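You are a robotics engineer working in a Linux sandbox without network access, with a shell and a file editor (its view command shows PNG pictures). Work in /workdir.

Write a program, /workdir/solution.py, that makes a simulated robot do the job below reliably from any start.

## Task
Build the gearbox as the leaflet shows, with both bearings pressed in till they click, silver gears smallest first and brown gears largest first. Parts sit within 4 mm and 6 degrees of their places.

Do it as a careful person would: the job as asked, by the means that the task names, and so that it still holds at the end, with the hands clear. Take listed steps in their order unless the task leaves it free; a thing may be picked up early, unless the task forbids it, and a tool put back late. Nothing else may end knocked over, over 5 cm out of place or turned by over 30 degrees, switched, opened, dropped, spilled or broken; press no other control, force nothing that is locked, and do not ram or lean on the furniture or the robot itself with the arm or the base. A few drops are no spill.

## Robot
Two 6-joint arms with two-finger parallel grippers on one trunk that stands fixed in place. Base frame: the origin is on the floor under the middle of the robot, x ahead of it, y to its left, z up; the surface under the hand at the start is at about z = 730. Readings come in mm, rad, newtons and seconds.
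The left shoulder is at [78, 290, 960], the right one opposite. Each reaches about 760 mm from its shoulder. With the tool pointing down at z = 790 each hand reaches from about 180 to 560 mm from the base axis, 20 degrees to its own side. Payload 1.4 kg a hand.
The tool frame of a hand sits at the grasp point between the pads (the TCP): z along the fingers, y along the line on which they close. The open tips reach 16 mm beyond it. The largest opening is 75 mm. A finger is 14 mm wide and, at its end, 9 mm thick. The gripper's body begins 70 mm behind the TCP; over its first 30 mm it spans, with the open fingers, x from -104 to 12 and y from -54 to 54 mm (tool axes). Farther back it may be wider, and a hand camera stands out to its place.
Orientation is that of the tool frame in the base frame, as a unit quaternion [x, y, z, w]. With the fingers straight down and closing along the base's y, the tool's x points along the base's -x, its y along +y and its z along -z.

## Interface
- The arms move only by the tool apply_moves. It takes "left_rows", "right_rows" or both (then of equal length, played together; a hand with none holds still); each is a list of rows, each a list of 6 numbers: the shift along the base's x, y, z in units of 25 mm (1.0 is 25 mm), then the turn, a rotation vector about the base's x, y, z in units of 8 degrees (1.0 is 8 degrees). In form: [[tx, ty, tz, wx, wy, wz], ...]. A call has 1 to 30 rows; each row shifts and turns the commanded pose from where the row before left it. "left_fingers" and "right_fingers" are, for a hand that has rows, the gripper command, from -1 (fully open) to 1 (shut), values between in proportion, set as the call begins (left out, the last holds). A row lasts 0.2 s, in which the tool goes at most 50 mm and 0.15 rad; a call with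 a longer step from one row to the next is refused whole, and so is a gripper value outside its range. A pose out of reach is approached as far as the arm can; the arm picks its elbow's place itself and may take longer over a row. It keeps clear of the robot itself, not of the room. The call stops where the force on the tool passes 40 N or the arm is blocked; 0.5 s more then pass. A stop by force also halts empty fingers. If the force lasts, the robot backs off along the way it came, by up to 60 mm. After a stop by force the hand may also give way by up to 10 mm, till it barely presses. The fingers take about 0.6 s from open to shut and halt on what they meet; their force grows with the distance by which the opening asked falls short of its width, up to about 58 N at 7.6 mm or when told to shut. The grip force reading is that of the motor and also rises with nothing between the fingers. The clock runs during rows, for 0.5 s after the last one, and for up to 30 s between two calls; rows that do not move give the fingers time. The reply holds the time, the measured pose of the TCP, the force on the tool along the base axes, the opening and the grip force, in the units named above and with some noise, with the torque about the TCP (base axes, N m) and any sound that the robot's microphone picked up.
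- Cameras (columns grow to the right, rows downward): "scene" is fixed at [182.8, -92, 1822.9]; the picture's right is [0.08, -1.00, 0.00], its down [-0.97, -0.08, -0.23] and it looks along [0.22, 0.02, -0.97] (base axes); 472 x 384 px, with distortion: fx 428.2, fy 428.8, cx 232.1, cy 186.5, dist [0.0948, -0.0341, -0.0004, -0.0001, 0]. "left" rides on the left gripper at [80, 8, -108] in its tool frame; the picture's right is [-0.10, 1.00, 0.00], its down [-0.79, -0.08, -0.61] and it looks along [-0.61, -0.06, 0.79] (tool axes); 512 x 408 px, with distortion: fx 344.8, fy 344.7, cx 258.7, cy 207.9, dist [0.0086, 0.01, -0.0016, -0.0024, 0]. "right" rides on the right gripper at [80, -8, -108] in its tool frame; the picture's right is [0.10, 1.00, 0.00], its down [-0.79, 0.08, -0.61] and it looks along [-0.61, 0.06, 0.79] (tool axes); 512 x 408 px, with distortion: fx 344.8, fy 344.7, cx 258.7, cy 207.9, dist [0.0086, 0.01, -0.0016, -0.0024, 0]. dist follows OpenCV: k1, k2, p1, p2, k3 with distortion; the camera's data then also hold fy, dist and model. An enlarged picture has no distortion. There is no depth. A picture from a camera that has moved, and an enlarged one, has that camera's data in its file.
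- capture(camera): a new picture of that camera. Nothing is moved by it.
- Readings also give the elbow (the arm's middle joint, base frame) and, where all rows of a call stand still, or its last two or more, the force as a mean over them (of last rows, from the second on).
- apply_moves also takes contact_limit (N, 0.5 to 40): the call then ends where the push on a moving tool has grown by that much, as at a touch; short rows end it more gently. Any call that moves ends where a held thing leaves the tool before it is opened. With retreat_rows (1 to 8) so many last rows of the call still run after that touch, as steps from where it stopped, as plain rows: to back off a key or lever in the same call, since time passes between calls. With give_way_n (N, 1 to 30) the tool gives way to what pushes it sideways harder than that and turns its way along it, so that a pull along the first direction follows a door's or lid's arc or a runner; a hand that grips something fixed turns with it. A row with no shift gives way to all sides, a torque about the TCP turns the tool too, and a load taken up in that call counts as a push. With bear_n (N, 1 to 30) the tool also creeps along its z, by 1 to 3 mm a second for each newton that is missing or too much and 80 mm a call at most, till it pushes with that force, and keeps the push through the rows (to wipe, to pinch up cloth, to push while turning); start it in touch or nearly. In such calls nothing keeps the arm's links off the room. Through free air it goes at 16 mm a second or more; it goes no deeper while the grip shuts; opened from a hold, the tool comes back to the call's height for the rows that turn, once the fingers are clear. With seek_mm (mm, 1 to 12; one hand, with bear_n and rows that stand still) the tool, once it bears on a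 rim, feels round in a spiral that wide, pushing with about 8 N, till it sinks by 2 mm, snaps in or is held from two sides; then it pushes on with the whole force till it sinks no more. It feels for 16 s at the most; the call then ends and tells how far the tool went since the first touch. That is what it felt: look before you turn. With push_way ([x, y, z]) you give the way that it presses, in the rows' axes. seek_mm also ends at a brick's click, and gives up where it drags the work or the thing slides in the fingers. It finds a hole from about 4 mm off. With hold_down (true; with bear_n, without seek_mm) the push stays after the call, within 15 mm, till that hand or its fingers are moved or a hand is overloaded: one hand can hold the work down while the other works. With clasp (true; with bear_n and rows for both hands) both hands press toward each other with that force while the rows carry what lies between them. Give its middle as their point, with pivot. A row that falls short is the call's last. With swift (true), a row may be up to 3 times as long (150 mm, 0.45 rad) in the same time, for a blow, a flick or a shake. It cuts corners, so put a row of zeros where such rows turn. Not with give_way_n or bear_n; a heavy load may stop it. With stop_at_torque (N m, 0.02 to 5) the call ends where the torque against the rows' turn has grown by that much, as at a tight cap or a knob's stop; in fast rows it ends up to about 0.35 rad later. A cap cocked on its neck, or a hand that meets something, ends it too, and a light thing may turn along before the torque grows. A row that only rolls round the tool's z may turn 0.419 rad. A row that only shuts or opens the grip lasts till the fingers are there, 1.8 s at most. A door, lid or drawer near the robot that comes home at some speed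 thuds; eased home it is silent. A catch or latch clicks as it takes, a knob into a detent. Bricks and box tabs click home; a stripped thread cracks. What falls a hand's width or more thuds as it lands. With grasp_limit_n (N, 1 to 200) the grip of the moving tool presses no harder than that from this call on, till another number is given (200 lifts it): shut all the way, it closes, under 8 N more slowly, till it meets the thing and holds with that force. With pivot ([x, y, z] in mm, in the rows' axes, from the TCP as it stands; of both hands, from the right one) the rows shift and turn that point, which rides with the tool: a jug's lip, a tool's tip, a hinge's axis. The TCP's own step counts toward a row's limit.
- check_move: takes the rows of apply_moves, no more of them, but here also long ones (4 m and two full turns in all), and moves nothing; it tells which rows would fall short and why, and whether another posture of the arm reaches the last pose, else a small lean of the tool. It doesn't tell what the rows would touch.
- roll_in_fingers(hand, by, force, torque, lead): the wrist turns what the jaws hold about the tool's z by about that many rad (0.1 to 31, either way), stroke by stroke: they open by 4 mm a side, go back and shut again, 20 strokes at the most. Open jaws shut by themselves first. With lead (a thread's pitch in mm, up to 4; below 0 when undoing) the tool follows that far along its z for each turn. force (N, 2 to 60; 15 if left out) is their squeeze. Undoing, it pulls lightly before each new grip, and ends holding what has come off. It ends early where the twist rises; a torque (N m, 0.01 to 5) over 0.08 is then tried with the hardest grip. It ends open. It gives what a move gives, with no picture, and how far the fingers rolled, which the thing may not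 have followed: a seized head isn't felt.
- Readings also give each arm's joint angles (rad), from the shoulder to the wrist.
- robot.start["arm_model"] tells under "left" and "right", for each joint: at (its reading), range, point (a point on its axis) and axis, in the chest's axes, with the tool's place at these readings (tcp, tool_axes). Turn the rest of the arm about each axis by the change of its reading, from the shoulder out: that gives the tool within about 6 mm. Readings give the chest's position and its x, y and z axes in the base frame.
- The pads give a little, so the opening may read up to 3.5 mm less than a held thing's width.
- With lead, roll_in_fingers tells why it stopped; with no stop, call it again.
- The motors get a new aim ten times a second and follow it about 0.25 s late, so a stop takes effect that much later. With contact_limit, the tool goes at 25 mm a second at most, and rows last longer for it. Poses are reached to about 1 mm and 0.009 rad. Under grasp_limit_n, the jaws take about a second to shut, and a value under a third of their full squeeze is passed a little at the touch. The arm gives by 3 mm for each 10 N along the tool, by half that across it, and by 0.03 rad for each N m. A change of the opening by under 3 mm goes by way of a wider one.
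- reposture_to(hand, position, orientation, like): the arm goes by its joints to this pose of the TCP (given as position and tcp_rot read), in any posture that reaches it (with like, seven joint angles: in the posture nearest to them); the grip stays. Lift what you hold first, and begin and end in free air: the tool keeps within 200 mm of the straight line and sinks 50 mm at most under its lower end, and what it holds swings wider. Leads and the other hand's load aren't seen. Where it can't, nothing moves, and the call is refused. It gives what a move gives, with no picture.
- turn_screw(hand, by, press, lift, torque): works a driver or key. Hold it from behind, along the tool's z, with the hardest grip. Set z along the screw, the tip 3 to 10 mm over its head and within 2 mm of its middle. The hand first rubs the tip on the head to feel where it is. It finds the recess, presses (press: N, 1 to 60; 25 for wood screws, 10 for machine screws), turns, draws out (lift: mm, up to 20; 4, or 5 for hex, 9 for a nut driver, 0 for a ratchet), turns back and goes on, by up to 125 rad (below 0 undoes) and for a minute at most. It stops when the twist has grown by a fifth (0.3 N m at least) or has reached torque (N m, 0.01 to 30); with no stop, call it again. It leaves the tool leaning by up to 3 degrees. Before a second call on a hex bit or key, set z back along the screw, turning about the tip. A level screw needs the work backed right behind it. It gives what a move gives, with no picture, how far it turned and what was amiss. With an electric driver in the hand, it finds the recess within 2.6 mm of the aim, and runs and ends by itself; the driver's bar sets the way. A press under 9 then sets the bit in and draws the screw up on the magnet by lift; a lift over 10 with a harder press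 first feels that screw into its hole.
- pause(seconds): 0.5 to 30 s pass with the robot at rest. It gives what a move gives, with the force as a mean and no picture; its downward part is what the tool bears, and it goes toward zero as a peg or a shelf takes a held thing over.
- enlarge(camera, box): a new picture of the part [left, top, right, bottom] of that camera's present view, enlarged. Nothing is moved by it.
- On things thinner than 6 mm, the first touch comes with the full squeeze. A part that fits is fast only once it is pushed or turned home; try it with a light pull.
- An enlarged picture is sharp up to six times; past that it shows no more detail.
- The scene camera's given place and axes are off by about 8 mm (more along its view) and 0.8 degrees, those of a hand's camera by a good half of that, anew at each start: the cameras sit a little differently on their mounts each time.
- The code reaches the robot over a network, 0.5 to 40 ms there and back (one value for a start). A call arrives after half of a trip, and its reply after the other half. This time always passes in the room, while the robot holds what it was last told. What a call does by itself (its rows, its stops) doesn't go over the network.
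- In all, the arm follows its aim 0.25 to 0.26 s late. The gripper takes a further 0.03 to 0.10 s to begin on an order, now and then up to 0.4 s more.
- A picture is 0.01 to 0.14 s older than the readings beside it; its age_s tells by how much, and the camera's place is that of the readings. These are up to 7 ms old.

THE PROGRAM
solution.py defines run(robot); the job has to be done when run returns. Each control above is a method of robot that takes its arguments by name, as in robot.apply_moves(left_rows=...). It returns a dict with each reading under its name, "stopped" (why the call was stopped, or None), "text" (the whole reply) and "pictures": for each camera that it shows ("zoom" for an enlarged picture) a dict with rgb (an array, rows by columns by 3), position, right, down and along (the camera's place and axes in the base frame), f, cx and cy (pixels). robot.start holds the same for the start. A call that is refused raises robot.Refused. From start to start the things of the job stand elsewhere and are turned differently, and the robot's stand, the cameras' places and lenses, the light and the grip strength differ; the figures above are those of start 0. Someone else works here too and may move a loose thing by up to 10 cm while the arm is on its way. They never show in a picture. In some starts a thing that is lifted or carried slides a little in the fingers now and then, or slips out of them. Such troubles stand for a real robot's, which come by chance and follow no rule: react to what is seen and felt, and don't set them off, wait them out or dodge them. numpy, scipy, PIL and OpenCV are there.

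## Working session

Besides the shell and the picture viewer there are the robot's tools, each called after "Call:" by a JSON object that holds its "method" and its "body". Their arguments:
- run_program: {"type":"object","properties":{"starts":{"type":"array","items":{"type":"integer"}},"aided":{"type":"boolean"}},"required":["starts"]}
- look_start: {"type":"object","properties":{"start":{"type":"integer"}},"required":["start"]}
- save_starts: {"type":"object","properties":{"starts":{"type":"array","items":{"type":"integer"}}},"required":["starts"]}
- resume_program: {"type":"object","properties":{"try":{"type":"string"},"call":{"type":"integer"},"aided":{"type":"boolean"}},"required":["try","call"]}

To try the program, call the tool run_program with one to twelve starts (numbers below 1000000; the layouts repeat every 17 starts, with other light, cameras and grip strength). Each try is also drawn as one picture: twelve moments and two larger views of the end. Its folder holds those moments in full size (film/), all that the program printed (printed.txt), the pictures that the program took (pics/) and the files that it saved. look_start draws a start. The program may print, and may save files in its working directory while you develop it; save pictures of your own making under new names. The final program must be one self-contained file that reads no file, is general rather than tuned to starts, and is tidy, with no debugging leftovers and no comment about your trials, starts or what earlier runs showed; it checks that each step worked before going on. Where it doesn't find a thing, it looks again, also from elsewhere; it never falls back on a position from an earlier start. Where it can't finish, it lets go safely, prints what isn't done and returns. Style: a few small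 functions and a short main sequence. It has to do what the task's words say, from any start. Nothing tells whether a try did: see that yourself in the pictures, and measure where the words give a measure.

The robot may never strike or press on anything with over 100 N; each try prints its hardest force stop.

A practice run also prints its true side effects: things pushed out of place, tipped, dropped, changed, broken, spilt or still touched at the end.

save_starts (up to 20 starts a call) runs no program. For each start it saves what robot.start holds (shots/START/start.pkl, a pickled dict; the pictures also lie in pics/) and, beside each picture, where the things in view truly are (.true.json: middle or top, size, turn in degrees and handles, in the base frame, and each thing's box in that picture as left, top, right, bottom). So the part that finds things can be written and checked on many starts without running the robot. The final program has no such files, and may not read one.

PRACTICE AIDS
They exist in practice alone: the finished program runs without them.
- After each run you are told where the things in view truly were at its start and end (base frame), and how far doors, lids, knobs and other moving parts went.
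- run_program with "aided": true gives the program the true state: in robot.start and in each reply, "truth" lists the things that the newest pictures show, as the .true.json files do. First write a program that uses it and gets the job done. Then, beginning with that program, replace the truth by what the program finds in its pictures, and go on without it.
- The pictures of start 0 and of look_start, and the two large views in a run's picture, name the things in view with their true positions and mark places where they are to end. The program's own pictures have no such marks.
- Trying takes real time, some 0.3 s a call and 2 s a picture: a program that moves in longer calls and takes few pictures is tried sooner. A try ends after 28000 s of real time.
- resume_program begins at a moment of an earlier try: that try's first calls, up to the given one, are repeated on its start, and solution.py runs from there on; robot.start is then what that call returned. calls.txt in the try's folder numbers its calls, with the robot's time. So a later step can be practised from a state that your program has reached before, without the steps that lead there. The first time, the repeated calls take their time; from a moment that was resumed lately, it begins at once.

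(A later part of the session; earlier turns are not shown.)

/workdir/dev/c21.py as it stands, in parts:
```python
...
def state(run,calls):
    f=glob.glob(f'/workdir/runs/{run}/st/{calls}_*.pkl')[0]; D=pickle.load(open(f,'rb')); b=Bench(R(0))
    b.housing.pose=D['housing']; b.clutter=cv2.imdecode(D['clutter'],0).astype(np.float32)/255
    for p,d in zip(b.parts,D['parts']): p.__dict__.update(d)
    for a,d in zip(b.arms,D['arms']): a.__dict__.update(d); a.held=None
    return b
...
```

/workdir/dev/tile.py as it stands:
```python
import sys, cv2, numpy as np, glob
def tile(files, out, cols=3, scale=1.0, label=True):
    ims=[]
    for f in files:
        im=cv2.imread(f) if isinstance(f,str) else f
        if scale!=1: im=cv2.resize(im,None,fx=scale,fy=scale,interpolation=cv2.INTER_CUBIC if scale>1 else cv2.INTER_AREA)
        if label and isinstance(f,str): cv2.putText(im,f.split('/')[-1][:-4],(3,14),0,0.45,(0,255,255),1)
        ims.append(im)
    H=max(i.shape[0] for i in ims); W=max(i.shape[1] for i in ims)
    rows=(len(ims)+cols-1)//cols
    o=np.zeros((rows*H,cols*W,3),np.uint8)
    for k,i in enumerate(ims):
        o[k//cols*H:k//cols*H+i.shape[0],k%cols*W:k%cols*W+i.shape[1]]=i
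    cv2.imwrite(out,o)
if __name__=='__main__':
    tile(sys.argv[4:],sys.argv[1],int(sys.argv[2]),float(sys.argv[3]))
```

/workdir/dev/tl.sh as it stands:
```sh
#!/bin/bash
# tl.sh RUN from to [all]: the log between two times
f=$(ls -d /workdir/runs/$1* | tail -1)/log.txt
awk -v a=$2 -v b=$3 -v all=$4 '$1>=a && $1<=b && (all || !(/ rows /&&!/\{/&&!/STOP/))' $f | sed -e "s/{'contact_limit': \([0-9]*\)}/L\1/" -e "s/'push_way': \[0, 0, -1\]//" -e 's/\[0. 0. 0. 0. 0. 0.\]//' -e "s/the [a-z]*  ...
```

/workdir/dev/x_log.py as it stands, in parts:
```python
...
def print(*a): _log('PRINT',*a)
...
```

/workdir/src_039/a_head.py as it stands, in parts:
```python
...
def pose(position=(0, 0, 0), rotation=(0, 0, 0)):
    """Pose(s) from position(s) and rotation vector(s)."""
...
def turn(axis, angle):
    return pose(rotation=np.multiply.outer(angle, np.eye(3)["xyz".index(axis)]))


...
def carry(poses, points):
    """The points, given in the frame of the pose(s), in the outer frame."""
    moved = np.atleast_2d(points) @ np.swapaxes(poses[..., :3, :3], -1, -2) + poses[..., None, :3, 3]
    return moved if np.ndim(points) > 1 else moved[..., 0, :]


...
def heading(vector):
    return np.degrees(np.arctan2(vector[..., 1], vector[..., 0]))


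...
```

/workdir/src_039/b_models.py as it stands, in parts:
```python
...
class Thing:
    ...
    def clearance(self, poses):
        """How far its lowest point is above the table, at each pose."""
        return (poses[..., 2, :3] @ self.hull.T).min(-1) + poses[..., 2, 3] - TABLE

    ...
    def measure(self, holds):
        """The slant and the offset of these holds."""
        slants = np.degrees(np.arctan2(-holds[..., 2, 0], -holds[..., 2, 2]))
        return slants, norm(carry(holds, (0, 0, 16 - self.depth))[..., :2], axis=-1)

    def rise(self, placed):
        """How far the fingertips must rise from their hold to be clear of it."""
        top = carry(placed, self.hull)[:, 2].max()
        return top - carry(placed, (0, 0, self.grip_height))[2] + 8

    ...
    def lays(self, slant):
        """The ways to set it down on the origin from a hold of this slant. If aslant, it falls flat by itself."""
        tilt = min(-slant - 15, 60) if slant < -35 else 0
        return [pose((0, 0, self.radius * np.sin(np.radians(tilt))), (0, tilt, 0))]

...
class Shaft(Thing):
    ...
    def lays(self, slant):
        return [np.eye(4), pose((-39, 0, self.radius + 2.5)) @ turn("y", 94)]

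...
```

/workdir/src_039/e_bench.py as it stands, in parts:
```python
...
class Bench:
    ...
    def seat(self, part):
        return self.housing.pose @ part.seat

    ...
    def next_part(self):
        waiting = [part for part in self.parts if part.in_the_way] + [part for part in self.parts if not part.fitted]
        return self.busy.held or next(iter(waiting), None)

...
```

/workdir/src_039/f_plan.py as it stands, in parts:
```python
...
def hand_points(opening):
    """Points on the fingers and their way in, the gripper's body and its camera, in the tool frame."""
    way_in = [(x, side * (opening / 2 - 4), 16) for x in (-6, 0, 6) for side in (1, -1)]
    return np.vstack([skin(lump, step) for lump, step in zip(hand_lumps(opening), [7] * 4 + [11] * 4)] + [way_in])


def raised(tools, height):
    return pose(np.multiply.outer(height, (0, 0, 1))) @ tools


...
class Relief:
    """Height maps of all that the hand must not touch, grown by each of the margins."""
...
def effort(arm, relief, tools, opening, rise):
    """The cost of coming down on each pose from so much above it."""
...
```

```bash
cd /workdir; for s in 62 63 65; do echo "=== $s"; grep -E "==|plan |hold |PRINT" runs/039_start$s/log.txt | awk '$1>480' | grep -v "== deliver" | head -32 | cut -c1-170; done
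```

```text
=== 62
 497.1 == make_fast large bearing calls 297
 497.1 == inspect large bearing calls 297
 497.1 == press left large bearing calls 299
 524.2 == inspect large bearing calls 316
 524.2 == pick silver shaft calls 318
 524.2  plan silver shaft cost 2.8 left slant 25 off 0 pitch 25 head -46 skew 0 play 14 at [487.8  24.  777.1]
 530.0  plan silver shaft cost 2.7 left slant 25 off 0 pitch 25 head -33 skew 0 play 14 at [486.8  21.4 775.6]
 552.7  hold silver shaft [ 0.1 -0.6 11.3] slant 24.9 side 0.7 w 15.2
 552.7 == place left silver shaft calls 337
 563.5  hold silver shaft [ 0.1 -0.6 11.3] slant 24.9 side 0.7 w 15.2
 577.3 == make_fast silver shaft calls 355
 577.3 == inspect silver shaft calls 355
 577.3 == pick brown shaft calls 357
 577.3  plan brown shaft cost 45.0 left slant -100 off 0 pitch 14 head -97 skew 0 play 14 at [407.3 203.4 739.8]
 583.4  plan brown shaft cost 40.1 left slant -100 off 0 pitch 6 head -98 skew 0 play 14 at [401.3 204.9 739.4]
 612.3  hold brown shaft [ 0.2 -0.4  9.7] slant -99.7 side -0.4 w 19.8
 612.3 == set_down left calls 375
 648.1 == pick brown shaft calls 393
 648.1  plan brown shaft cost 53.1 left slant -100 off 0 pitch 8 head 22 skew 0 play 14 at [408.  199.2 736.3]
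 653.7  plan brown shaft cost 54.0 left slant -90 off 0 pitch 6 head 23 skew 0 play 14 at [410.4 206.5 737.4]
 679.4  hold brown shaft [-0.2 -0.5 12. ] slant -90.2 side -0.9 w 19.5
 679.4 == set_down left calls 411
 711.2 == pick brown shaft calls 428
 711.2  plan brown shaft cost 91.1 left slant -80 off 0 pitch 14 head 41 skew 0 play 14 at [555.7 198.6 733.8]
 716.7  plan brown shaft cost 82.3 left slant -80 off 0 pitch 15 head 41 skew 0 play 14 at [557.7 199.  736.8]
 743.6  hold brown shaft [-1.2 -0.6 11.3] slant -79.8 side -0.6 w 19.6
 743.6 == set_down left calls 446
 773.9 == pick brown shaft calls 462
 773.9  plan brown shaft cost 90.4 left slant -90 off 0 pitch 4 head 19 skew 0 play 14 at [572.3 199.8 735.7]
 778.1  plan brown shaft cost 85.6 left slant -80 off 0 pitch 14 head 20 skew 0 play 14 at [574.7 205.  735.1]
 802.9 PRINT Trying again: the brown shaft is not where it should be.
 807.0 == survey
=== 63
 484.9  hold large bearing [ 0.8  0.  14.9] slant 9.4 side -0.2 w 38.6
 514.9 == make_fast large bearing calls 273
 514.9 == inspect large bearing calls 273
 514.9 == press left large bearing calls 275
 532.7 == inspect large bearing calls 284
 532.7 == pick silver shaft calls 286
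 532.7  plan silver shaft cost 26.2 left slant 65 off 2 pitch 32 head 99 skew 0 play 14 at [301.6 177.5 744. ]
 541.0  plan silver shaft cost 26.1 left slant 65 off 2 pitch 36 head 103 skew 0 play 14 at [306.  179.  745.6]
 569.5 PRINT Trying again: the fingers did not get down round the silver shaft.
 576.2 == pick silver shaft calls 311
 576.2  plan silver shaft cost 31.1 left slant 65 off 2 pitch 29 head 99 skew 0 play 14 at [296.4 161.6 739.9]
 588.3  plan silver shaft cost 33.5 left slant 65 off 2 pitch 30 head 97 skew 0 play 14 at [310.5 161.1 746.1]
 621.1  hold silver shaft [-0.4  0.1 12.6] slant 67.5 side 0.9 w 15.1
 621.1 == set_down left calls 335
 660.3 == pick silver shaft calls 355
 660.3  plan silver shaft cost 1.5 left slant 20 off 0 pitch 21 head -5 skew 0 play 14 at [483.3 323.6 764.6]
 666.6 PRINT Trying again: the silver shaft is not where it should be.
 666.6 == survey
 676.5 == pick silver shaft calls 366
 676.5  plan silver shaft cost 59.9 left slant -80 off 0 pitch 24 head -5 skew 0 play 14 at [427.9 319.9 742.8]
 683.7  plan silver shaft cost 54.4 left slant -90 off 0 pitch 1 head -6 skew 0 play 14 at [427.1 328.6 741.1]
 706.9  hold silver shaft [ 0.9 -0.1 10.9] slant -89.5 side -0.7 w 15.1
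 706.9 == set_down left calls 384
 738.4 == pick silver shaft calls 399
 738.4  plan silver shaft cost 80.3 left slant -90 off 0 pitch 3 head -0 skew 0 play 14 at [369.6 335.4 736.3]
 741.9  plan silver shaft cost 81.5 left slant -80 off 0 pitch 16 head 1 skew 0 play 14 at [368.6 335.5 740.1]
 766.4  hold silver shaft [ 1.1 -0.1 12. ] slant -79.9 side 0.1 w 15.4
 766.4 == set_down left calls 417
 797.4 == pick silver shaft calls 431
 797.4  plan silver shaft cost 84.6 left slant -100 off 0 pitch 6 head 20 skew 0 play 14 at [370.  320.8 736.2]
 801.5  plan silver shaft cost 88.1 left slant -80 off 0 pitch 15 head 23 skew 0 play 14 at [368.2 329.3 735.3]
 826.0  hold silver shaft [-0.6  0.6  9.1] slant -79.3 side -2.1 w 15.2
=== 65
 497.4  hold silver shaft [ 0.4  0.4 13.7] slant 123.0 side 0.0 w 15.0
 497.4 == set_down right calls 298
 529.0 == pick silver shaft calls 312
 529.0  plan silver shaft cost 60.3 right slant 120 off 0 pitch 26 head 99 skew 0 play 14 at [489.8  28.2 742.7]
 536.7  plan silver shaft cost 55.3 right slant 110 off 0 pitch 22 head 109 skew 0 play 14 at [501.7  30.9 745.2]
 565.0 PRINT Trying again: the fingers did not get down round the silver shaft.
 571.6 == pick silver shaft calls 337
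 571.6  plan silver shaft cost 55.5 left slant -90 off 0 pitch 16 head -77 skew 0 play 14 at [497.2  31.8 737.8]
 584.7  plan silver shaft cost 54.6 left slant -80 off 0 pitch 17 head -78 skew 0 play 14 at [499.3  29.1 742.9]
 610.9  hold silver shaft [ 0.7 -0.  11. ] slant -79.7 side 0.0 w 15.0
 610.9 == set_down left calls 356
 645.2 == pick silver shaft calls 372
 645.2  plan silver shaft cost 80.6 left slant -80 off 0 pitch 14 head -20 skew 0 play 14 at [539.6 236.1 735.2]
 648.8  plan silver shaft cost 82.2 left slant -80 off 0 pitch 15 head -21 skew 0 play 14 at [542.9 236.7 740.1]
 674.5  hold silver shaft [ 0.1  0.1 12.3] slant -79.7 side -0.2 w 15.1
 674.5 == set_down left calls 392
 704.5 == pick silver shaft calls 407
 704.5  plan silver shaft cost 84.8 left slant -90 off 0 pitch 6 head -20 skew 0 play 14 at [524.2 235.1 739.4]
 707.9  plan silver shaft cost 86.3 left slant -80 off 0 pitch 13 head -21 skew 0 play 14 at [524.3 233.6 738.7]
 731.7  hold silver shaft [ 2.5  0.4 10.2] slant -79.0 side -1.4 w 15.2
 731.7 == set_down left calls 425
 760.7 == pick silver shaft calls 440
 760.7  plan silver shaft cost 94.5 left slant -80 off 0 pitch 15 head -0 skew 0 play 14 at [538.1 254.7 736.6]
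 763.6  plan silver shaft cost 86.7 left slant -80 off 0 pitch 15 head -0 skew 0 play 14 at [541.4 252.9 738.3]
 787.3  hold silver shaft [ 0.2  0.  12. ] slant -79.2 side 0.2 w 15.1
 787.3 == set_down left calls 458
 815.4 == pick silver shaft calls 472
 815.4  plan silver shaft cost 94.5 left slant -80 off 0 pitch 14 head -20 skew 0 play 14 at [540.2 239.2 737.1]
 818.7  plan silver shaft cost 86.3 left slant -80 off 0 pitch 15 head -21 skew 0 play 14 at [540.8 238.9 740.2]
 845.5  hold silver shaft [ 0.3 -0.  13.1] slant -80.5 side 0.4 w 15.3
 845.5 == set_down left calls 492
 875.3 == pick silver shaft calls 508
```

```bash
cd /workdir/dev; cat c21.py; cat lib.py | head -60; ls ../runs/039_start65/st | sort -n | head -30 | tr '\n' ' '; ./tl.sh 039_start65 670 710
```

```text
from lib import *
# dry run of the regrasp sequence from a logged state
class R:
    def __init__(s,l): s.start=pickle.load(open(f'/workdir/shots/{l}/start.pkl','rb'))
def state(run,calls):
    f=glob.glob(f'/workdir/runs/{run}/st/{calls}_*.pkl')[0]; D=pickle.load(open(f,'rb')); b=Bench(R(0))
    b.housing.pose=D['housing']; b.clutter=cv2.imdecode(D['clutter'],0).astype(np.float32)/255
    for p,d in zip(b.parts,D['parts']): p.__dict__.update(d)
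    for a,d in zip(b.arms,D['arms']): a.__dict__.update(d); a.held=None
    return b
if __name__=='__main__':
  for arg in sys.argv[1:]:
    run,calls=arg.split(':'); b=state(run,calls); p=b.next_part(); print(run,p.name)
    for k in range(5):
        t=time.time(); c,arm,hold,play=plan_pick(b,p); T=p.pose@hold; t=time.time()-t
        on=seat_effort(b,arm,Relief(b,p),p,hold[None])[0][0]
        print('  at',p.place.round(),'tilt %.0f cost %.0f'%(tilt_of(p.pose),c),arm.name,'slant %.0f pitch %.0f head %.0f strain %.2f onward %.0f (%.1fs)'%(p.measure(hold)[0],180-tilt_of(T),heading(-T[:3,0]),arm.strain(T),on,t))
        if on<p.detour+8: break
        p.detour=min(2*p.detour,60); arm.held,arm.grip=p,inv(hold); t=time.time()
        plans=[plan_spot(b,arm,p,l) for l in p.lays(p.measure(hold)[0])]; c,g=min(plans,key=lambda x:x[0]); print('   spot',[round(x[0]) for x in plans],'strain %.2f (%.1fs)'%(arm.strain(g),time.time()-t))
        cv2.fillConvexPoly(b.clutter, footprint(np.vstack(arm.held_lumps(g))), 0); p.pose=g@arm.grip; arm.held=None
import glob, json, pickle, sys, time
src=''.join(open(f).read() for f in sorted(glob.glob('/workdir/src/[a-y]_*.py')))
exec(compile(src,'/workdir/dev/all.py','exec')); open('/workdir/dev/all.py','w').write(src)
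from tile import tile
np.set_printoptions(precision=2,suppress=True,linewidth=200)
cv2.setNumThreads(1)
def camT(p):
    T=np.eye(4); T[:3,:3]=Rotation.from_matrix(np.c_[p['right'],p['down'],p['along']]).as_matrix(); T[:3,3]=p['position']; return T
def loadpic(f):
    p=json.load(open(f[:-4]+'.json')); p['rgb']=cv2.imread(f)[:,:,::-1].copy(); return p
def draw(view,thing,T,s=1,col=(0,255,0),im=None):
    if im is None: im=cv2.resize(view.rgb[:,:,::-1],None,fx=s,fy=s,interpolation=cv2.INTER_CUBIC)
    if thing is None: return im
    T=thing.facing(T,view.eye); c=view.cosines(thing,T[None]); E=np.vstack([e[thing.visible(g,c)[0]>0] for g,e in enumerate(thing.outline)])
    for u in (view.pixels(carry(T,E[:,:3]))+.5)*s-.5:
        if np.abs(u).max()<1e4: cv2.circle(im,(int(u[0]*16),int(u[1]*16)),12,col,-1,cv2.LINE_AA,4)
    return im
def short(n): return n.replace('red-sealed ','').replace('gear shaft','shaft').replace('shaft bridge','bridge')
def unpack(e,w=None):
    v=View(dict(rgb=cv2.imdecode(e['jpg'],1),f=e['f'],cx=e['cx'],cy=e['cy']),e['camera']); v.hide([carry(e['tool'],l) for l in hand_lumps(e['w'])[:6]]); return v
def shade(v,im):
    s=im.shape[1]/v.shown.shape[1]; c=cv2.findContours((v.shown>0).astype(np.uint8),cv2.RETR_LIST,cv2.CHAIN_APPROX_SIMPLE)[0]
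    return cv2.drawContours(im,[(k*s).astype(int) for k in c],-1,(255,128,0),1)
def truth(layout):
    T={}
    for f in glob.glob(f'/workdir/shots/{layout%17}/pics/*.true.json'):
        d=json.load(open(f)); d=d if isinstance(d,list) else d.get('things',d)
        for t in d: T[short(t['name'])]=t
    return T
109_144.8.pkl 137_194.1.pkl 154_225.3.pkl 174_260.3.pkl 204_327.7.pkl 219_348.5.pkl 239_390.6.pkl 259_438.1.pkl 276_458.6.pkl 297_498.4.pkl 312_531.5.pkl 337_572.6.pkl 355_611.9.pkl 372_646.2.pkl 391_675.5.pkl 407_705.5.pkl 424_732.7.pkl 440_761.7.pkl 457_788.3.pkl 472_816.4.pkl 491_846.5.pkl 508_876.3.pkl 529_909.6.pkl 546_940.1.pkl 563_970.5.pkl 579_1003.2.pkl 596_1032.3.pkl 612_1063.6.pkl 629_1089.2.pkl 644_1117.0.pkl  674.5 == deliver left silver shaft calls 391
 674.5 see#138 silver shaft 0.56 c1.0 [540.9 236.3 853.2] d [-0.7 0.4 0.2] tilt 93.3
 674.5 hold silver shaft [0.1 0.1 12.3] slant -79.7 side -0.2 w 15.1
 674.5 == set_down left calls 392
 688.8 l rows 21 [21.4 -9.1 -87.7 -0.5 -0.4 -1.1] L14 -> [512.1 240. 781. ] F [-3.7 0.3 0.4] w 15.1 s0.00 
 690.7 l rows 7 [-1.2 0.9 -17.6 0.3 0.8 0.1] L14 -> [510.1 238.4 764. ] F [-4.2 0.4 0.3] w 15.1 s0.00 
 691.6 l rows 2 [0. 0. -3. 0. 0. 0.] L7 -> [510.5 238. 762. ] F [-0.7 0.2 1.2] w 15.1 s0.00 
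 692.5 l rows 2 [0. 0. -3. 0. 0. 0.] L7 -> [511.6 239.3 757.8] F [-3.8 0.2 -0.6] w 15.1 s0.00 
 693.5 l rows 2 [0. 0. -3. 0. 0. 0.] L7 -> [512.2 239. 754.1] F [-2.5 1.1 -0.4] w 15.1 s0.00 
 694.4 l rows 2 [0. 0. -3. 0. 0. 0.] L7 -> [511.5 238.6 753. ] F [-0.9 -0.5 0.9] w 15.1 s0.00 
 695.3 l rows 2 [0. 0. -3. 0. 0. 0.] L7 -> [511. 238. 750.4] F [-2.8 -0.2 1.8] w 15.1 s0.00 
 696.2 l rows 2 [0. 0. -3. 0. 0. 0.] L7 -> [510.7 238.3 748.1] F [-4. -0.3 7.7] w 15.1 s0.00 
 697.6 l rows 2 [0. 0. -3. 0. 0. 0.] L7 -> [514.1 239. 750.9] F [-3.9 0.8 0.8] w 15.1 s0.00 STOP force
 699.6 l rows 3 fingers 0.18 -> [512.5 239.8 748.6] F [1.5 -0.6 0.3] w 29.9 s0.00 
 704.5 == pick silver shaft calls 407
 704.5 plan silver shaft cost 84.8 left slant -90 off 0 pitch 6 head -20 skew 0 play 14 at [524.2 235.1 739.4]
 707.9 see#139 silver shaft 0.73 c1.0 [524.3 233.6 738.7] d [0.1 -1.5 -0.7] tilt 93.4
 707.9 plan silver shaft cost 86.3 left slant -80 off 0 pitch 13 head -21 skew 0 play 14 at [524.3 233.6 738.7]
```

```bash
cd /workdir/dev; python3 c21.py 039_start65:372 039_start65:312 039_start62:357 039_start63:366; grep -n "silver shaft" ../runs/039_start65/log.txt | head -12 | cut -c1-220
```

```text
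039_start65 silver shaft
  at [540. 236. 735.] tilt 94 cost 81 left slant -80 pitch 14 head -20 strain 0.00 onward 1099 (1.7s)
   spot [522, 68] strain 0.14 (5.3s)
  at [281. 269. 738.] tilt 94 cost 85 left slant -90 pitch 4 head -40 strain 0.00 onward 1377 (1.0s)
   spot [1390, 61] strain 0.16 (4.0s)
  at [281. 269. 738.] tilt 94 cost 85 left slant -100 pitch 6 head -20 strain 0.00 onward 1749 (1.1s)
   spot [2245, 58] strain 0.00 (4.2s)
  at [265. 269. 738.] tilt 94 cost 85 left slant -100 pitch 6 head -20 strain 0.00 onward 1749 (1.1s)
   spot [2245, 58] strain 0.00 (4.6s)
  at [265. 269. 738.] tilt 94 cost 85 left slant -100 pitch 6 head -20 strain 0.00 onward 1749 (1.0s)
   spot [2245, 58] strain 0.00 (4.8s)
039_start65 silver shaft
  at [490.  28. 743.] tilt 94 cost 60 right slant 120 pitch 26 head 99 strain 0.68 onward 3058 (1.9s)
   spot [2967, 60] strain 0.39 (4.6s)
  at [ 329. -387.  738.] tilt 94 cost 63 right slant 65 pitch 29 head -0 strain 0.00 onward 523 (1.2s)
   spot [0, 61] strain 0.00 (4.8s)
  at [ 489. -147.  769.] tilt 0 cost 1 right slant 20 pitch 20 head 95 strain 0.00 onward 0 (0.7s)
039_start62 brown shaft
  at [407. 203. 740.] tilt 94 cost 45 left slant -100 pitch 14 head -97 strain 0.00 onward 1171 (1.6s)
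   spot [2263, 65] strain 0.19 (4.5s)
  at [506. 184. 740.] tilt 94 cost 53 left slant -90 pitch 11 head -0 strain 0.00 onward 1377 (1.1s)
   spot [1595, 60] strain 0.11 (4.6s)
  at [554. 200. 740.] tilt 94 cost 82 left slant -80 pitch 17 head 38 strain 0.23 onward 1112 (1.3s)
   spot [1007, 57] strain 0.00 (4.3s)
  at [554. 200. 740.] tilt 94 cost 86 left slant -80 pitch 17 head 38 strain 0.23 onward 1112 (1.3s)
   spot [1008, 57] strain 0.00 (4.3s)
  at [554. 200. 740.] tilt 94 cost 86 left slant -80 pitch 17 head 38 strain 0.23 onward 1112 (1.2s)
   spot [1007, 57] strain 0.00 (4.3s)
039_start63 silver shaft
  at [428. 320. 743.] tilt 80 cost 60 left slant -80 pitch 24 head -5 strain 0.00 onward 1099 (1.2s)
   spot [530, 57] strain 0.00 (4.7s)
  at [548. 336. 738.] tilt 94 cost 83 left slant -80 pitch 14 head -0 strain 0.00 onward 1099 (0.8s)
   spot [530, 57] strain 0.00 (4.8s)
  at [548. 336. 738.] tilt 94 cost 87 left slant -80 pitch 14 head -0 strain 0.00 onward 1099 (0.8s)
   spot [530, 57] strain 0.00 (4.5s)
  at [548. 336. 738.] tilt 94 cost 87 left slant -80 pitch 14 head -0 strain 0.00 onward 1099 (0.9s)
   spot [530, 57] strain 0.00 (6.2s)
  at [548. 336. 738.] tilt 94 cost 87 left slant -80 pitch 14 head -0 strain 0.00 onward 1099 (1.1s)
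   spot [530, 57] strain 0.00 (5.0s)
35:  79.3   see#22 silver shaft 0.34 c1.0 [243.5 -86.8 747.8] d [-3.1 12.  22. ] tilt 69.3
36:  79.3   see#23 silver shaft 0.35 c1.0 [162.1  67.1 768.2] d [0.3 0.8 3.9] tilt 4.4
37:  79.3   see#24 silver shaft 0.37 c1.0 [242.2 -89.5 754.3] d [-1.4  2.8  0.9] tilt 18.5
43:  91.8   see#30 silver shaft 0.27 c1.0 [472.2 176.3 749.6] d [-8.4  3.7  8.5] tilt 15.3
45:  98.0   see#32 silver shaft 0.31 c1.0 [457.2 181.5 776.5] d [-1.7  1.6  3. ] tilt 13.3
46:  98.0   see#33 silver shaft 0.22 c1.0 [548.5  69.7 743.5] d [ 4.5 -3.5 -7.5] tilt 73.6
50: 103.5   see#37 silver shaft 0.24 c1.0 [ 644.2 -159.2  711.5] d [ 27.1 -32.  -31.6] tilt 80.5
51: 103.5   see#38 silver shaft 0.29 c1.0 [536.3 -73.7 772.5] d [-7.3  3.2  8.6] tilt 65.7
53: 108.8   see#40 silver shaft 0.68 c1.0 [418.2 -57.9 745.5] d [-4.6  6.3 11.4] tilt 84.9
67: 143.8  map small bearing [ 399 -121  736] 0.91; large bearing [425 299 734] 0.99; silver shaft [418 -58 745] 0.68; brown shaft [567 -29 766] 0.68; large brown gear [482 124 738] 0.81; small silver gear [434 237 735] 
275: 457.6 == pick silver shaft calls 276
276: 457.6  plan silver shaft cost 47.8 right slant 100 off 0 pitch 17 head -2 skew 0 play 14 at [417.8 -60.2 744.9]
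```

```bash
cd /workdir; diff src_033/f_plan.py src/f_plan.py; diff src_038/f_plan.py src/f_plan.py; diff src_033/b_models.py src/b_models.py | head -120; grep -l "set_down" runs/03[3-8]*/log.txt
```

```text
52,53d51
<         x, y = GRID_X - bench.housing.place[0], GRID_Y - bench.housing.place[1]
<         beside, corner = np.maximum(x - 315, abs(y) - 410), np.minimum(x - 170, abs(y) - 405)
55,56c53,54
<         for margin, _ in MARGINS:       # outside the parts' area stand other things, the tall ones far off
<             self.maps.append(TABLE + np.maximum(2.5 * (beside + margin), 20 * (corner + margin)).clip(0))
---
>         for margin, _ in MARGINS:
>             self.maps.append(bench.housing.fence(GRID_X, GRID_Y, margin))
82,83c80,82
<         cost[able] += (relief.cost(carry(tools[able], points)) + 0.3 * relief.cost(carry(between, points[::2]))
<                        + HOPELESS * (np.maximum(arm.strain(high), arm.strain(between)) > 1))
---
>         cost[able] += sum(relief.cost(carry(tools[able], points[(points[:, 2] > -62) == fingers])) for fingers in (0, 1))
>         cost[able] += 0.3 * relief.cost(carry(between, points[::2]))
>         cost[able] += HOPELESS * (np.maximum(arm.strain(high), arm.strain(between)) > 1)
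143,144d141
<     cost, again = plan_retake(bench, part, places)
<     cost += np.maximum(28 - map_values(room, carry(places, part.hull[::3])).min(1), 0) ** 2 / 25
145a143,145
>     cost, again = plan_retake(bench, part, places)
>     for points in (carry(places, part.hull[::3]), carry(again, hand[::9])):
>         cost += np.maximum(28 - (map_values(room, points) + (points[..., 2] - TABLE - 25).clip(0)).min(1), 0) ** 2 / 25
52,53d51
<         x, y = GRID_X - bench.housing.place[0], GRID_Y - bench.housing.place[1]
<         beside, corner = np.maximum(x - 315, abs(y) - 410), np.minimum(x - 170, abs(y) - 405)
55,56c53,54
<         for margin, _ in MARGINS:       # outside the parts' area stand other things, the tall ones far off
<             self.maps.append(TABLE + np.maximum(2.5 * (beside + margin), 20 * (corner + margin)).clip(0))
---
>         for margin, _ in MARGINS:
>             self.maps.append(bench.housing.fence(GRID_X, GRID_Y, margin))
2,3c2,3
< # An edge is a row of a point and the edge's direction there. A thing's edges come in two
< # groups, and a picture has to show both for the thing to count as seen.
---
> # An edge is a row of a point and the edge's direction there. A thing's edges come in groups,
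> # and a picture has to show them all for the thing to count as seen. A third group is mere texture.
71a72,75
>     def marks(self):
>         """The points of it at which something else might be seen by mistake."""
>         return carry(self.pose, np.vstack([self.patches, self.middle]))
> 
96c100
<         return steep + [(slant, 0) for slant in range(-30, 41, 5)] + [(slant, 2.5) for slant in (45, 50, 53, 56)]
---
>         return steep + [(slant, 0) for slant in range(-30, 41, 5)] + [(slant, 2.5) for slant in (44.5, 48, 51)]
187c191
<     good, curved, steepest, period = 0.48, 0.0, -1, 0.1
---
>     good, curved, steepest, period = 0.43, 0.0, -1, 0.1
199c203,204
<         rings = [circle(radius, z, int(3 * radius)) for z, radius in np.delete(self.profile, (0, 6), 0)]
---
>         rings = [circle(radius, z, int(3 * radius))
>                  for z, radius in [(0.4, journal - 0.5), *np.delete(self.profile, (0, 1, 6), 0)]]
202c207,208
<         self.outline = [np.vstack(rings), np.vstack(flanks)]
---
>         ribs = carry_edges(turn("z", np.linspace(-50, 50, 17)), line((spline, 0, 27), (spline, 0, 58), 5))
>         self.outline = [np.vstack(rings), np.vstack(flanks), ribs]
219c225
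<         return [(slant, 0) for slant in np.r_[-120:-70:10, 5:66:5, 70:130:10]]
---
>         return [(slant, 0) for slant in np.r_[-120:-70:10, 5:61:5, 70:130:10]] + [(65, -2)]
282a289,298
>         self.fitted, self.score = True, 0.5
> 
>     def marks(self):
>         return carry(self.pose, [(0, y, z) for y in (-78, 78) for z in (40, 55, 70)])
> 
>     def fence(self, x, y, margin):
>         """The height of the other things on the table. They stand outside the parts' area, the tall ones far off."""
>         x, y = x - self.place[0], abs(y - self.place[1])
>         beside, corner = np.maximum(x - 315, y - 410), np.minimum(x - 170, y - 405)
>         return TABLE + np.maximum(2.5 * (beside + margin), 20 * (corner + margin)).clip(0)
runs/033_start18/log.txt
runs/033_start25/log.txt
runs/033_start28/log.txt
runs/033_start32/log.txt
runs/033_start34/log.txt
runs/033_start36/log.txt
runs/033_start39/log.txt
runs/033_start44/log.txt
runs/033_start47/log.txt
runs/033_start50/log.txt
runs/037_start11/log.txt
runs/037_start28/log.txt
runs/038_start53/log.txt
runs/038_start59/log.txt
runs/038_start60/log.txt
runs/038_start61/log.txt
runs/038_start64/log.txt
```

```bash
cd /workdir/dev; cat c6.py; for r in 033_start28 033_start39 033_start44 039_start56 039_start72 039_start67 038_start61 039_start63 037_start11 037_start28; do echo "== $r"; grep -E "set_down|hold .*shaft|PRINT.*shaft|plan .*shaft" ../runs/$r/log.txt | awk '/plan/{p=$0; next} {if(p)print p; p=""; print}' | head -14 | cut -c1-150 | grep -E "shaft|set_down"; done
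```

```text
from lib import *
class R: 
    def __init__(s,l): s.start=pickle.load(open(f'/workdir/shots/{l}/start.pkl','rb'))
HX={}
for L in (map(int,sys.argv[1:]) if len(sys.argv)>1 else range(17)):
    b=Bench(R(L)); b.clutter[:]=0; T=truth(L)
    ref=T.get('black spring cap') or None
    if ref: h=np.array(ref['centre'][:2])+(-65,-465)
    else:
        c=[t for t in T.values() if 'drain' in t['name']]; h=np.array(c[0]['centre'][:2])+(-65,502) if c else None
    if L==6: h=np.array([375.,-5])
    if h is None: print(L,'no housing',list(T)); continue
    b.housing.pose=pose((*h,730))
    for p in b.parts:
        if p.name not in T: continue
        t=T[p.name]; Rr=turn('z',t['yaw']+(90 if p.name=='bridge' else 0))@turn('y',t['tilt'] if p.name!='bridge' else 0)
        if 0<t['tilt']<45 and abs(t['centre'][0]-h[0])<95 and abs(t['centre'][1]-h[1])<115: Rr=turn('y',t['tilt']*np.sign(t['centre'][0]-h[0]))
        p.pose=pose(t['centre'])@Rr@pose(-p.middle)
    S=[p for p in b.parts[3:] if shut_in(b,p)]
    for p in S: r=plan_pick(b,p); print('shut in',p.name,round(r[0]),r[1].name,r[3],np.round(p.measure(r[2])),'st%.2f'%r[1].strain(p.pose@r[2]),end='; '); p.pose=None
    out=[]; t0=time.time()
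    for p in b.parts:
        if p.pose is not None:
            p.pose=raised(p.pose,max(-p.clearance(p.pose),0))
            c,arm,hold,play=plan_pick(b,p); on=seat_effort(b,arm,Relief(b,p),p,hold[None])[0][0]; sl=np.degrees(np.arctan2(-hold[2,0],-hold[2,2]))
            if c>14 or on>14: out.append(f"{p.name}{p.place.round().astype(int).tolist()} t{tilt_of(p.pose):.0f} {c:.0f}/{on:.0f} {arm.name[0]} s{sl:.0f} o{p.measure(hold)[1]:.0f} p{play} k{np.degrees(hold[2,1]):.0f} st{arm.strain(p.pose@hold):.2f}")
        p.pose=b.seat(p); p.fitted=True
    print(L,h,'; '.join(out))
== 033_start28
 353.6  plan silver shaft cost 2.5 left slant 25 off 0 pitch 25 head -31 skew 0 play 14 at [479.4  26.4 776.9]
 376.6  hold silver shaft [ 1.5 -0.1 11.2] slant 24.9 side -0.3 w 15.6
 387.1  hold silver shaft [ 1.3 -0.2 11.5] slant 25.1 side -0.2 w 15.4
 409.2  plan brown shaft cost 42.2 left slant 110 off 0 pitch 14 head 81 skew 0 play 14 at [393.4 206.5 741.5]
 441.1  hold brown shaft [ 0.2 -0.5 10.7] slant 112.4 side -0.5 w 19.7
 441.1 == set_down left calls 272
 477.4  plan brown shaft cost 58.7 left slant 120 off 0 pitch 25 head 58 skew 0 play 14 at [564.9 193.  736.3]
 504.8  hold brown shaft [-1.4 -0.3 12. ] slant 120.6 side -0.3 w 19.3
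 504.8 == set_down left calls 304
 541.0  plan brown shaft cost 82.7 left slant 110 off 0 pitch 16 head -19 skew 0 play 14 at [501.5 190.6 736.6]
 565.4  hold brown shaft [ 1.2 -0.4  9.2] slant 111.6 side -0.8 w 19.7
 565.4 == set_down left calls 338
 604.7  plan brown shaft cost 72.8 left slant 65 off 0 pitch 29 head -96 skew 0 play 14 at [534.8 178.4 738.2]
 632.4 PRINT Trying again: the fingers did not get down round the brown shaft.
== 033_start39
 356.8  plan silver shaft cost 44.3 right slant 110 off 0 pitch 30 head -10 skew 0 play 14 at [464.1  36.4 747.9]
 387.1 PRINT Trying again: the fingers did not get down round the silver shaft.
 399.2  plan silver shaft cost 52.5 right slant 120 off 0 pitch 26 head -10 skew 0 play 14 at [468.7  48.  748.6]
 428.3  hold silver shaft [-0.1 -0.1 12.7] slant 119.8 side -0.8 w 15.0
 428.3 == set_down right calls 260
 465.1  plan silver shaft cost 34.7 right slant 65 off 0 pitch 29 head 3 skew 0 play 14 at [ 337.8 -265.1  738.6]
 490.6  hold silver shaft [-1.   0.  12.7] slant 64.9 side -0.4 w 15.3
 490.6 == set_down right calls 293
 528.9  plan silver shaft cost 1.4 right slant 20 off 0 pitch 20 head 4 skew 0 play 14 at [ 517.9 -233.9  769.4]
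 552.1  hold silver shaft [ 0.8  0.2 11.7] slant 20.3 side -0.2 w 15.3
 564.5  hold silver shaft [ 0.6  0.1 12. ] slant 20.7 side -0.1 w 15.3
 591.3  plan brown shaft cost 3.9 left slant 20 off 0 pitch 20 head -93 skew 0 play 14 at [ 323.6 -186.7  775.5]
 614.5  hold brown shaft [ 2.3  0.1 12.8] slant 20.1 side 0.0 w 19.2
 625.6  hold brown shaft [ 2.2  0.1 12.9] slant 20.2 side -0.0 w 19.3
== 033_start44
 354.1  plan silver shaft cost 3.0 right slant 30 off 0 pitch 30 head 27 skew 0 play 14 at [576.8 -73.1 768.2]
 388.0  hold silver shaft [-2.4  0.3 10.3] slant 30.1 side -0.3 w 15.3
 403.5  hold silver shaft [-2.   0.2  9.8] slant 29.9 side -0.2 w 15.3
 420.4  plan brown shaft cost 28.7 right slant 65 off 0 pitch 13 head 1 skew 0 play 14 at [ 429.3 -121.9  749.5]
 471.1  hold brown shaft [-0.5  0.1 10.8] slant 64.9 side -0.8 w 19.6
 471.1 == set_down right calls 280
 510.3  plan brown shaft cost 2.1 right slant 25 off 0 pitch 25 head -1 skew 0 play 14 at [ 515.  -303.6  771.2]
 532.9  hold brown shaft [-0.5  0.3  9.8] slant 25.5 side -0.1 w 19.5
 544.9  hold brown shaft [-0.3  0.2  9.4] slant 25.4 side -0.2 w 19.5
== 039_start56
 144.2  plan brown shaft cost 4.0 right slant 25 off 0 pitch 25 head 58 skew 0 play 14 at [ 319.9 -189.6  776.8]
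 339.2 == set_down right calls 190
 461.9  plan silver shaft cost 47.8 right slant 100 off 0 pitch 23 head -4 skew 0 play 14 at [464.   30.8 747.5]
 492.7  hold silver shaft [-0.5  0.3 12.7] slant 99.3 side 0.1 w 15.3
 492.7 == set_down right calls 281
 551.1  plan silver shaft cost 32.9 right slant 65 off 2 pitch 29 head -95 skew 0 play 14 at [ 398.2 -270.8  737.4]
 586.0  hold silver shaft [-0.8  0.  13.7] slant 64.8 side -0.0 w 15.3
 586.0 == set_down right calls 320
 629.3  plan silver shaft cost 1.4 right slant 20 off 0 pitch 20 head 10 skew 0 play 14 at [ 500.4 -187.8  771.2]
 652.1  hold silver shaft [-1.4  0.4 12.4] slant 20.7 side -0.7 w 15.4
 664.3  hold silver shaft [-1.4  0.3 12.5] slant 21.4 side -0.5 w 15.4
 682.0  plan brown shaft cost 4.0 right slant 25 off 0 pitch 26 head 62 skew 0 play 14 at [ 322.2 -191.2  778.6]
 706.7  hold brown shaft [-0.   0.2 11. ] slant 24.8 side -0.6 w 19.6
 716.3  hold brown shaft [-0.   0.2 11. ] slant 24.8 side -0.6 w 19.6
== 039_start72
 254.0 == set_down right calls 160
 526.0  plan silver shaft cost 0.8 left slant 20 off 0 pitch 20 head -8 skew 0 play 14 at [593.  210.1 765.1]
 548.2 PRINT Trying again: the silver shaft is not where it should be.
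 557.1  plan silver shaft cost 46.6 left slant 100 off 0 pitch 15 head 80 skew 0 play 14 at [617.4 286.7 731.2]
 586.8  hold silver shaft [-1.  -0.2 13. ] slant 99.2 side 0.1 w 15.2
 586.8 == set_down left calls 352
 625.8  plan silver shaft cost 35.4 left slant 65 off 2 pitch 30 head 16 skew 0 play 14 at [351.8 316.2 737.4]
 650.4  hold silver shaft [-1.6 -0.1 13.6] slant 65.4 side 0.1 w 15.0
 650.4 == set_down left calls 386
 697.5  plan silver shaft cost 1.5 right slant 20 off 0 pitch 20 head -3 skew 0 play 14 at [ 442.4 -309.7  766.1]
 723.6  hold silver shaft [ 1.2 -0.   9.7] slant 19.6 side -0.4 w 15.1
 737.8  hold silver shaft [ 1.1 -0.1  9.7] slant 19.5 side -0.4 w 15.1
 763.6  plan brown shaft cost 1.7 left slant 20 off 0 pitch 20 head -35 skew 0 play 14 at [346.4 247.6 779.9]
 787.6  hold brown shaft [ 0.3 -0.1 10.5] slant 20.2 side 0.2 w 19.5
== 039_start67
 408.1  plan silver shaft cost 0.8 left slant 20 off 0 pitch 20 head -41 skew 0 play 14 at [409.7 -50.8 776.6]
 430.8  hold silver shaft [-0.4  0.1 12.1] slant 19.7 side -0.1 w 15.3
 442.6  hold silver shaft [-0.6  0.  12.5] slant 20.2 side -0.1 w 15.3
 471.2  plan brown shaft cost 20.3 right slant 25 off 0 pitch 28 head 89 skew 8 play 12 at [241.5  87.  754.1]
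 485.1 PRINT Trying again: the brown shaft is not where it should be.
 511.6  plan brown shaft cost 60.9 left slant 90 off 0 pitch 18 head -68 skew 0 play 7 at [231.1  94.7 742.8]
 545.6  hold brown shaft [-1.   0.1 11.2] slant 89.9 side -0.6 w 19.5
 545.6 == set_down left calls 333
 601.1  plan brown shaft cost 37.2 left slant 65 off 2 pitch 30 head 83 skew 0 play 14 at [495.2  47.9 741.3]
 632.1  hold brown shaft [-0.8  0.1 12.1] slant 65.0 side -0.1 w 19.4
 632.1 == set_down left calls 369
 672.7  plan brown shaft cost 1.4 left slant 20 off 0 pitch 19 head -25 skew 0 play 14 at [507.6 127.5 768.8]
 694.8  hold brown shaft [-2.6  0.1 11.7] slant 20.2 side -0.6 w 19.5
 708.3  hold brown shaft [-2.5  0.1 11.6] slant 20.2 side -0.6 w 19.5
== 038_start61
 147.3  plan brown shaft cost 30.1 right slant 65 off 2 pitch 20 head 6 skew 0 play 14 at [ 436.6 -123.8  748.7]
 290.8 == set_down left calls 159
 541.5  plan silver shaft cost 3.2 right slant 30 off 0 pitch 30 head 21 skew 0 play 14 at [584.6 -77.9 768.7]
 564.7  hold silver shaft [ 0.6  0.3 11.7] slant 30.2 side -0.4 w 15.5
 578.7  hold silver shaft [ 1.3  0.2 10.9] slant 29.8 side -0.3 w 15.5
 596.3  plan brown shaft cost 33.2 right slant 65 off 2 pitch 13 head -0 skew 0 play 14 at [ 434.6 -125.1  750.1]
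 627.9  hold brown shaft [-3.   0.  15.6] slant 65.1 side -0.8 w 19.2
 627.9 == set_down right calls 346
 670.4  plan brown shaft cost 2.4 right slant 20 off 0 pitch 20 head 7 skew 0 play 14 at [ 501.7 -288.9  772.3]
 693.0  hold brown shaft [-1.3  0.3 11.5] slant 20.6 side -0.3 w 19.5
 704.5  hold brown shaft [-1.1  0.3 11.3] slant 20.5 side -0.4 w 19.5
== 039_start63
 140.8  plan brown shaft cost 4.1 left slant 25 off 0 pitch 24 head -70 skew 0 play 14 at [ 385.9 -112.4  781. ]
 286.4 == set_down left calls 153
 541.0  plan silver shaft cost 26.1 left slant 65 off 2 pitch 36 head 103 skew 0 play 14 at [306.  179.  745.6]
 569.5 PRINT Trying again: the fingers did not get down round the silver shaft.
 588.3  plan silver shaft cost 33.5 left slant 65 off 2 pitch 30 head 97 skew 0 play 14 at [310.5 161.1 746.1]
 621.1  hold silver shaft [-0.4  0.1 12.6] slant 67.5 side 0.9 w 15.1
 621.1 == set_down left calls 335
 660.3  plan silver shaft cost 1.5 left slant 20 off 0 pitch 21 head -5 skew 0 play 14 at [483.3 323.6 764.6]
 666.6 PRINT Trying again: the silver shaft is not where it should be.
 683.7  plan silver shaft cost 54.4 left slant -90 off 0 pitch 1 head -6 skew 0 play 14 at [427.1 328.6 741.1]
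 706.9  hold silver shaft [ 0.9 -0.1 10.9] slant -89.5 side -0.7 w 15.1
 706.9 == set_down left calls 384
 741.9  plan silver shaft cost 81.5 left slant -80 off 0 pitch 16 head 1 skew 0 play 14 at [368.6 335.5 740.1]
 766.4  hold silver shaft [ 1.1 -0.1 12. ] slant -79.9 side 0.1 w 15.4
== 037_start11
 324.3 == set_down right calls 189
 354.8 PRINT Stopped, as dev stop. Not built in: small bearing, large bearing, silver shaft, brown shaft, large brown gear, small silver gear, medium 
== 037_start28
 240.4 == set_down right calls 153
 270.9 PRINT Stopped, as dev stop. Not built in: small bearing, large bearing, silver shaft, brown shaft, large brown gear, small silver gear, medium 
```

```bash
cd /workdir/dev; cat > c41.py <<'E'
from c21 import *
Shaft.ways=lambda s:[(sl,0) for sl in (-60,-55,-50,-45,-40,-35,20,60)]+[(65,-2)]
Shaft.hold_cost=lambda s,h:0*s.measure(h)[0]
for arg in sys.argv[1:]:
    run,calls=arg.split(':'); b=state(run,calls); p=b.next_part(); print(run,p.name,p.place,'top heading %.0f'%heading(p.pose[:3,2]),'housing',b.housing.place)
    R=Relief(b,p)
    for arm in b.arms:
        holds=p.holds()
        seats=b.seat(p)@turn('z',np.arange(0,360,10)); tools=raised(seats[:,None]@holds[0],p.lowered)
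        c=effort(arm,R,tools,p.width+8,p.entry-p.lowered); print(' ',arm.name,'seat',c.min(0).round(),'head',np.array([heading(-tools[i,j,:3,0]) for j,i in enumerate(c.argmin(0))]).round())
        tools=raised(seats[:,None]@holds[0],8)
        c=effort(arm,R,tools,p.width+8,p.entry-8); print(' ',arm.name,'seat8',c.min(0).round())
        tools=raised(p.pose,max(-p.clearance(p.pose),0))@holds
        c=effort(arm,R,tools,p.width+14,p.rise(p.pose)); print(' ',arm.name,'pick',c.min(0).round())
    for laid in p.lays(0)[1:]:
        T=pose((400,0,730))@laid; print('  laid clearance',p.clearance(T),'lowest',(carry(T@p.holds(),hand_points(30))[...,2].min(-1).max(0)-730))
E
python3 c41.py 039_start65:372 039_start65:276 039_start62:357 039_start63:286 039_start56:265 2>&1 | tail -50; ls ../runs/039_start56/st | sort -n | tr '\n' ' '
```

```text
039_start65 silver shaft [539.65 236.1  735.22] top heading 160 housing [313.06 -66.96 750.  ]
  left seat [27. 17. 12.  8.  2.  2.  0.  6.  9.] head [  40.   40.   40.   30.   30.   30. -110.  -90.  -90.]
  left seat8 [23. 15. 11.  4.  2.  2.  0.  3.  8.]
  left pick [  1.   1.   1.   1.   1. 525. 614. 543. 520.]
  right seat [546.   9.   2.   1.   1.   0.   0.   2.  16.] head [-90. -40. -40. -30. -30. -40.  70.  80.  90.]
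  right seat8 [536.   5.   2.   1.   0.   0.   0.   1.   3.]
  right pick [532. 529. 528. 530. 518. 518. 766. 526. 517.]
  laid clearance -2.2047752535485188 lowest [ -0.22  -0.48  -0.68  -0.81  -0.89 -13.82 -62.29  -2.02   2.09]
039_start65 silver shaft [417.77 -60.22 744.92] top heading -1 housing [313.06 -66.96 750.  ]
  left seat [28. 18. 12.  8.  2.  2.  0.  6.  9.] head [  40.   40.   40.   30.   30.   30. -110.  -90.  -90.]
  left seat8 [23. 15. 11.  4.  2.  2.  0.  3.  8.]
  left pick [ 579.  621.  674.  721.  787.  875. 1343.  580.  530.]
  right seat [545.   9.   2.   1.   1.   0.   0.   2.  16.] head [-90. -40. -40. -30. -30. -40.  70.  80.  90.]
  right seat8 [536.   5.   2.   1.   0.   0.   0.   1.   3.]
  right pick [ 543.  585.  623.  661.  852.  936. 1066.  556.  541.]
  laid clearance -2.2047752535485188 lowest [ -0.22  -0.48  -0.68  -0.81  -0.89 -13.82 -62.29  -2.02   2.09]
039_start62 brown shaft [407.33 203.41 739.84] top heading 81 housing [ 490.17 -135.98  750.  ]
  left seat [ 26. 517. 518. 520. 520. 520. 549.   3.   3.] head [-160. -160. -160. -160. -170. -170.  -50.   -0.  -10.]
  left seat8 [ 22. 517. 518. 520. 520. 520. 549.   2.   2.]
  left pick [518. 566. 532. 518. 518. 527. 518. 536. 535.]
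  right seat [532.  17.   8.   5.   4.   4.   2.   2.   2.] head [150. -90. -90. -90. -90. -90.  80.  -0.  -0.]
  right seat8 [532.  13.   7.   5.   4.   4.   1.   2.   2.]
  right pick [1118. 1265. 1420. 1580. 1742. 1904. 2964. 1713. 1535.]
  laid clearance -2.200146949042164 lowest [  1.68   1.42   1.22   1.09   1.01 -11.92 -60.39  -0.12   3.99]
039_start63 silver shaft [301.64 177.47 744.04] top heading 93 housing [371.58   0.43 750.  ]
  left seat [526.  12.   4.   2.   1.   1.   0.   1.   2.] head [-130. -140. -140. -150. -150. -140. -110.  -10.  -20.]
  left seat8 [40.  8.  4.  2.  1.  1.  0.  0.  1.]
  left pick [  8.   9.   9.  11.  14. 524. 516.  14.   8.]
  right seat [517.  20.  12.   4.   1.   1.   0.   0.   3.] head [-80. 140. 140. -40. -40. -40.  -0.  30.  40.]
  right seat8 [517.  17.   7.   4.   1.   1.   0.   0.   1.]
  right pick [ 723.  771.  848.  937. 1030. 1129. 1807.  911.  804.]
  laid clearance -2.2047752535485188 lowest [ -0.22  -0.48  -0.68  -0.81  -0.89 -13.82 -62.29  -2.02   2.09]
Traceback (most recent call last):
  File "/workdir/dev/c41.py", line 5, in <module>
    run,calls=arg.split(':'); b=state(run,calls); p=b.next_part(); print(run,p.name,p.place,'top heading %.0f'%heading(p.pose[:3,2]),'housing',b.housing.place)
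                                ~~~~~^^^^^^^^^^^
  File "/workdir/dev/c21.py", line 6, in state
    f=glob.glob(f'/workdir/runs/{run}/st/{calls}_*.pkl')[0]; D=pickle.load(open(f,'rb')); b=Bench(R(0))
      ~~~~~~~~~~~~~~~~~~~~~~~~~~~~~~~~~~~~~~~~~~~~~~~~~~^^^
IndexError: list index out of range
98_145.2.pkl 121_201.8.pkl 139_245.7.pkl 154_264.9.pkl 175_314.0.pkl 190_340.2.pkl 205_368.9.pkl 224_399.4.pkl 241_438.6.pkl 256_456.8.pkl 280_495.2.pkl 298_542.6.pkl 319_587.0.pkl 336_624.5.pkl 353_653.2.pkl 368_676.7.pkl 370_676.7.pkl 388_707.7.pkl 405_729.8.pkl 407_729.8.pkl 425_768.8.pkl 440_789.1.pkl 443_789.1.pkl 460_821.6.pkl 479_847.9.pkl 481_847.9.pkl 504_884.5.pkl 527_913.5.pkl 529_913.5.pkl 548_954.3.pkl 565_976.3.pkl 567_976.3.pkl 585_1010.3.pkl 600_1027.8.pkl 602_1027.8.pkl 619_1062.3.pkl 638_1086.2.pkl 640_1086.2.pkl 661_1126.1.pkl 679_1162.9.pkl 698_1193.7.pkl 721_1226.8.pkl 
```

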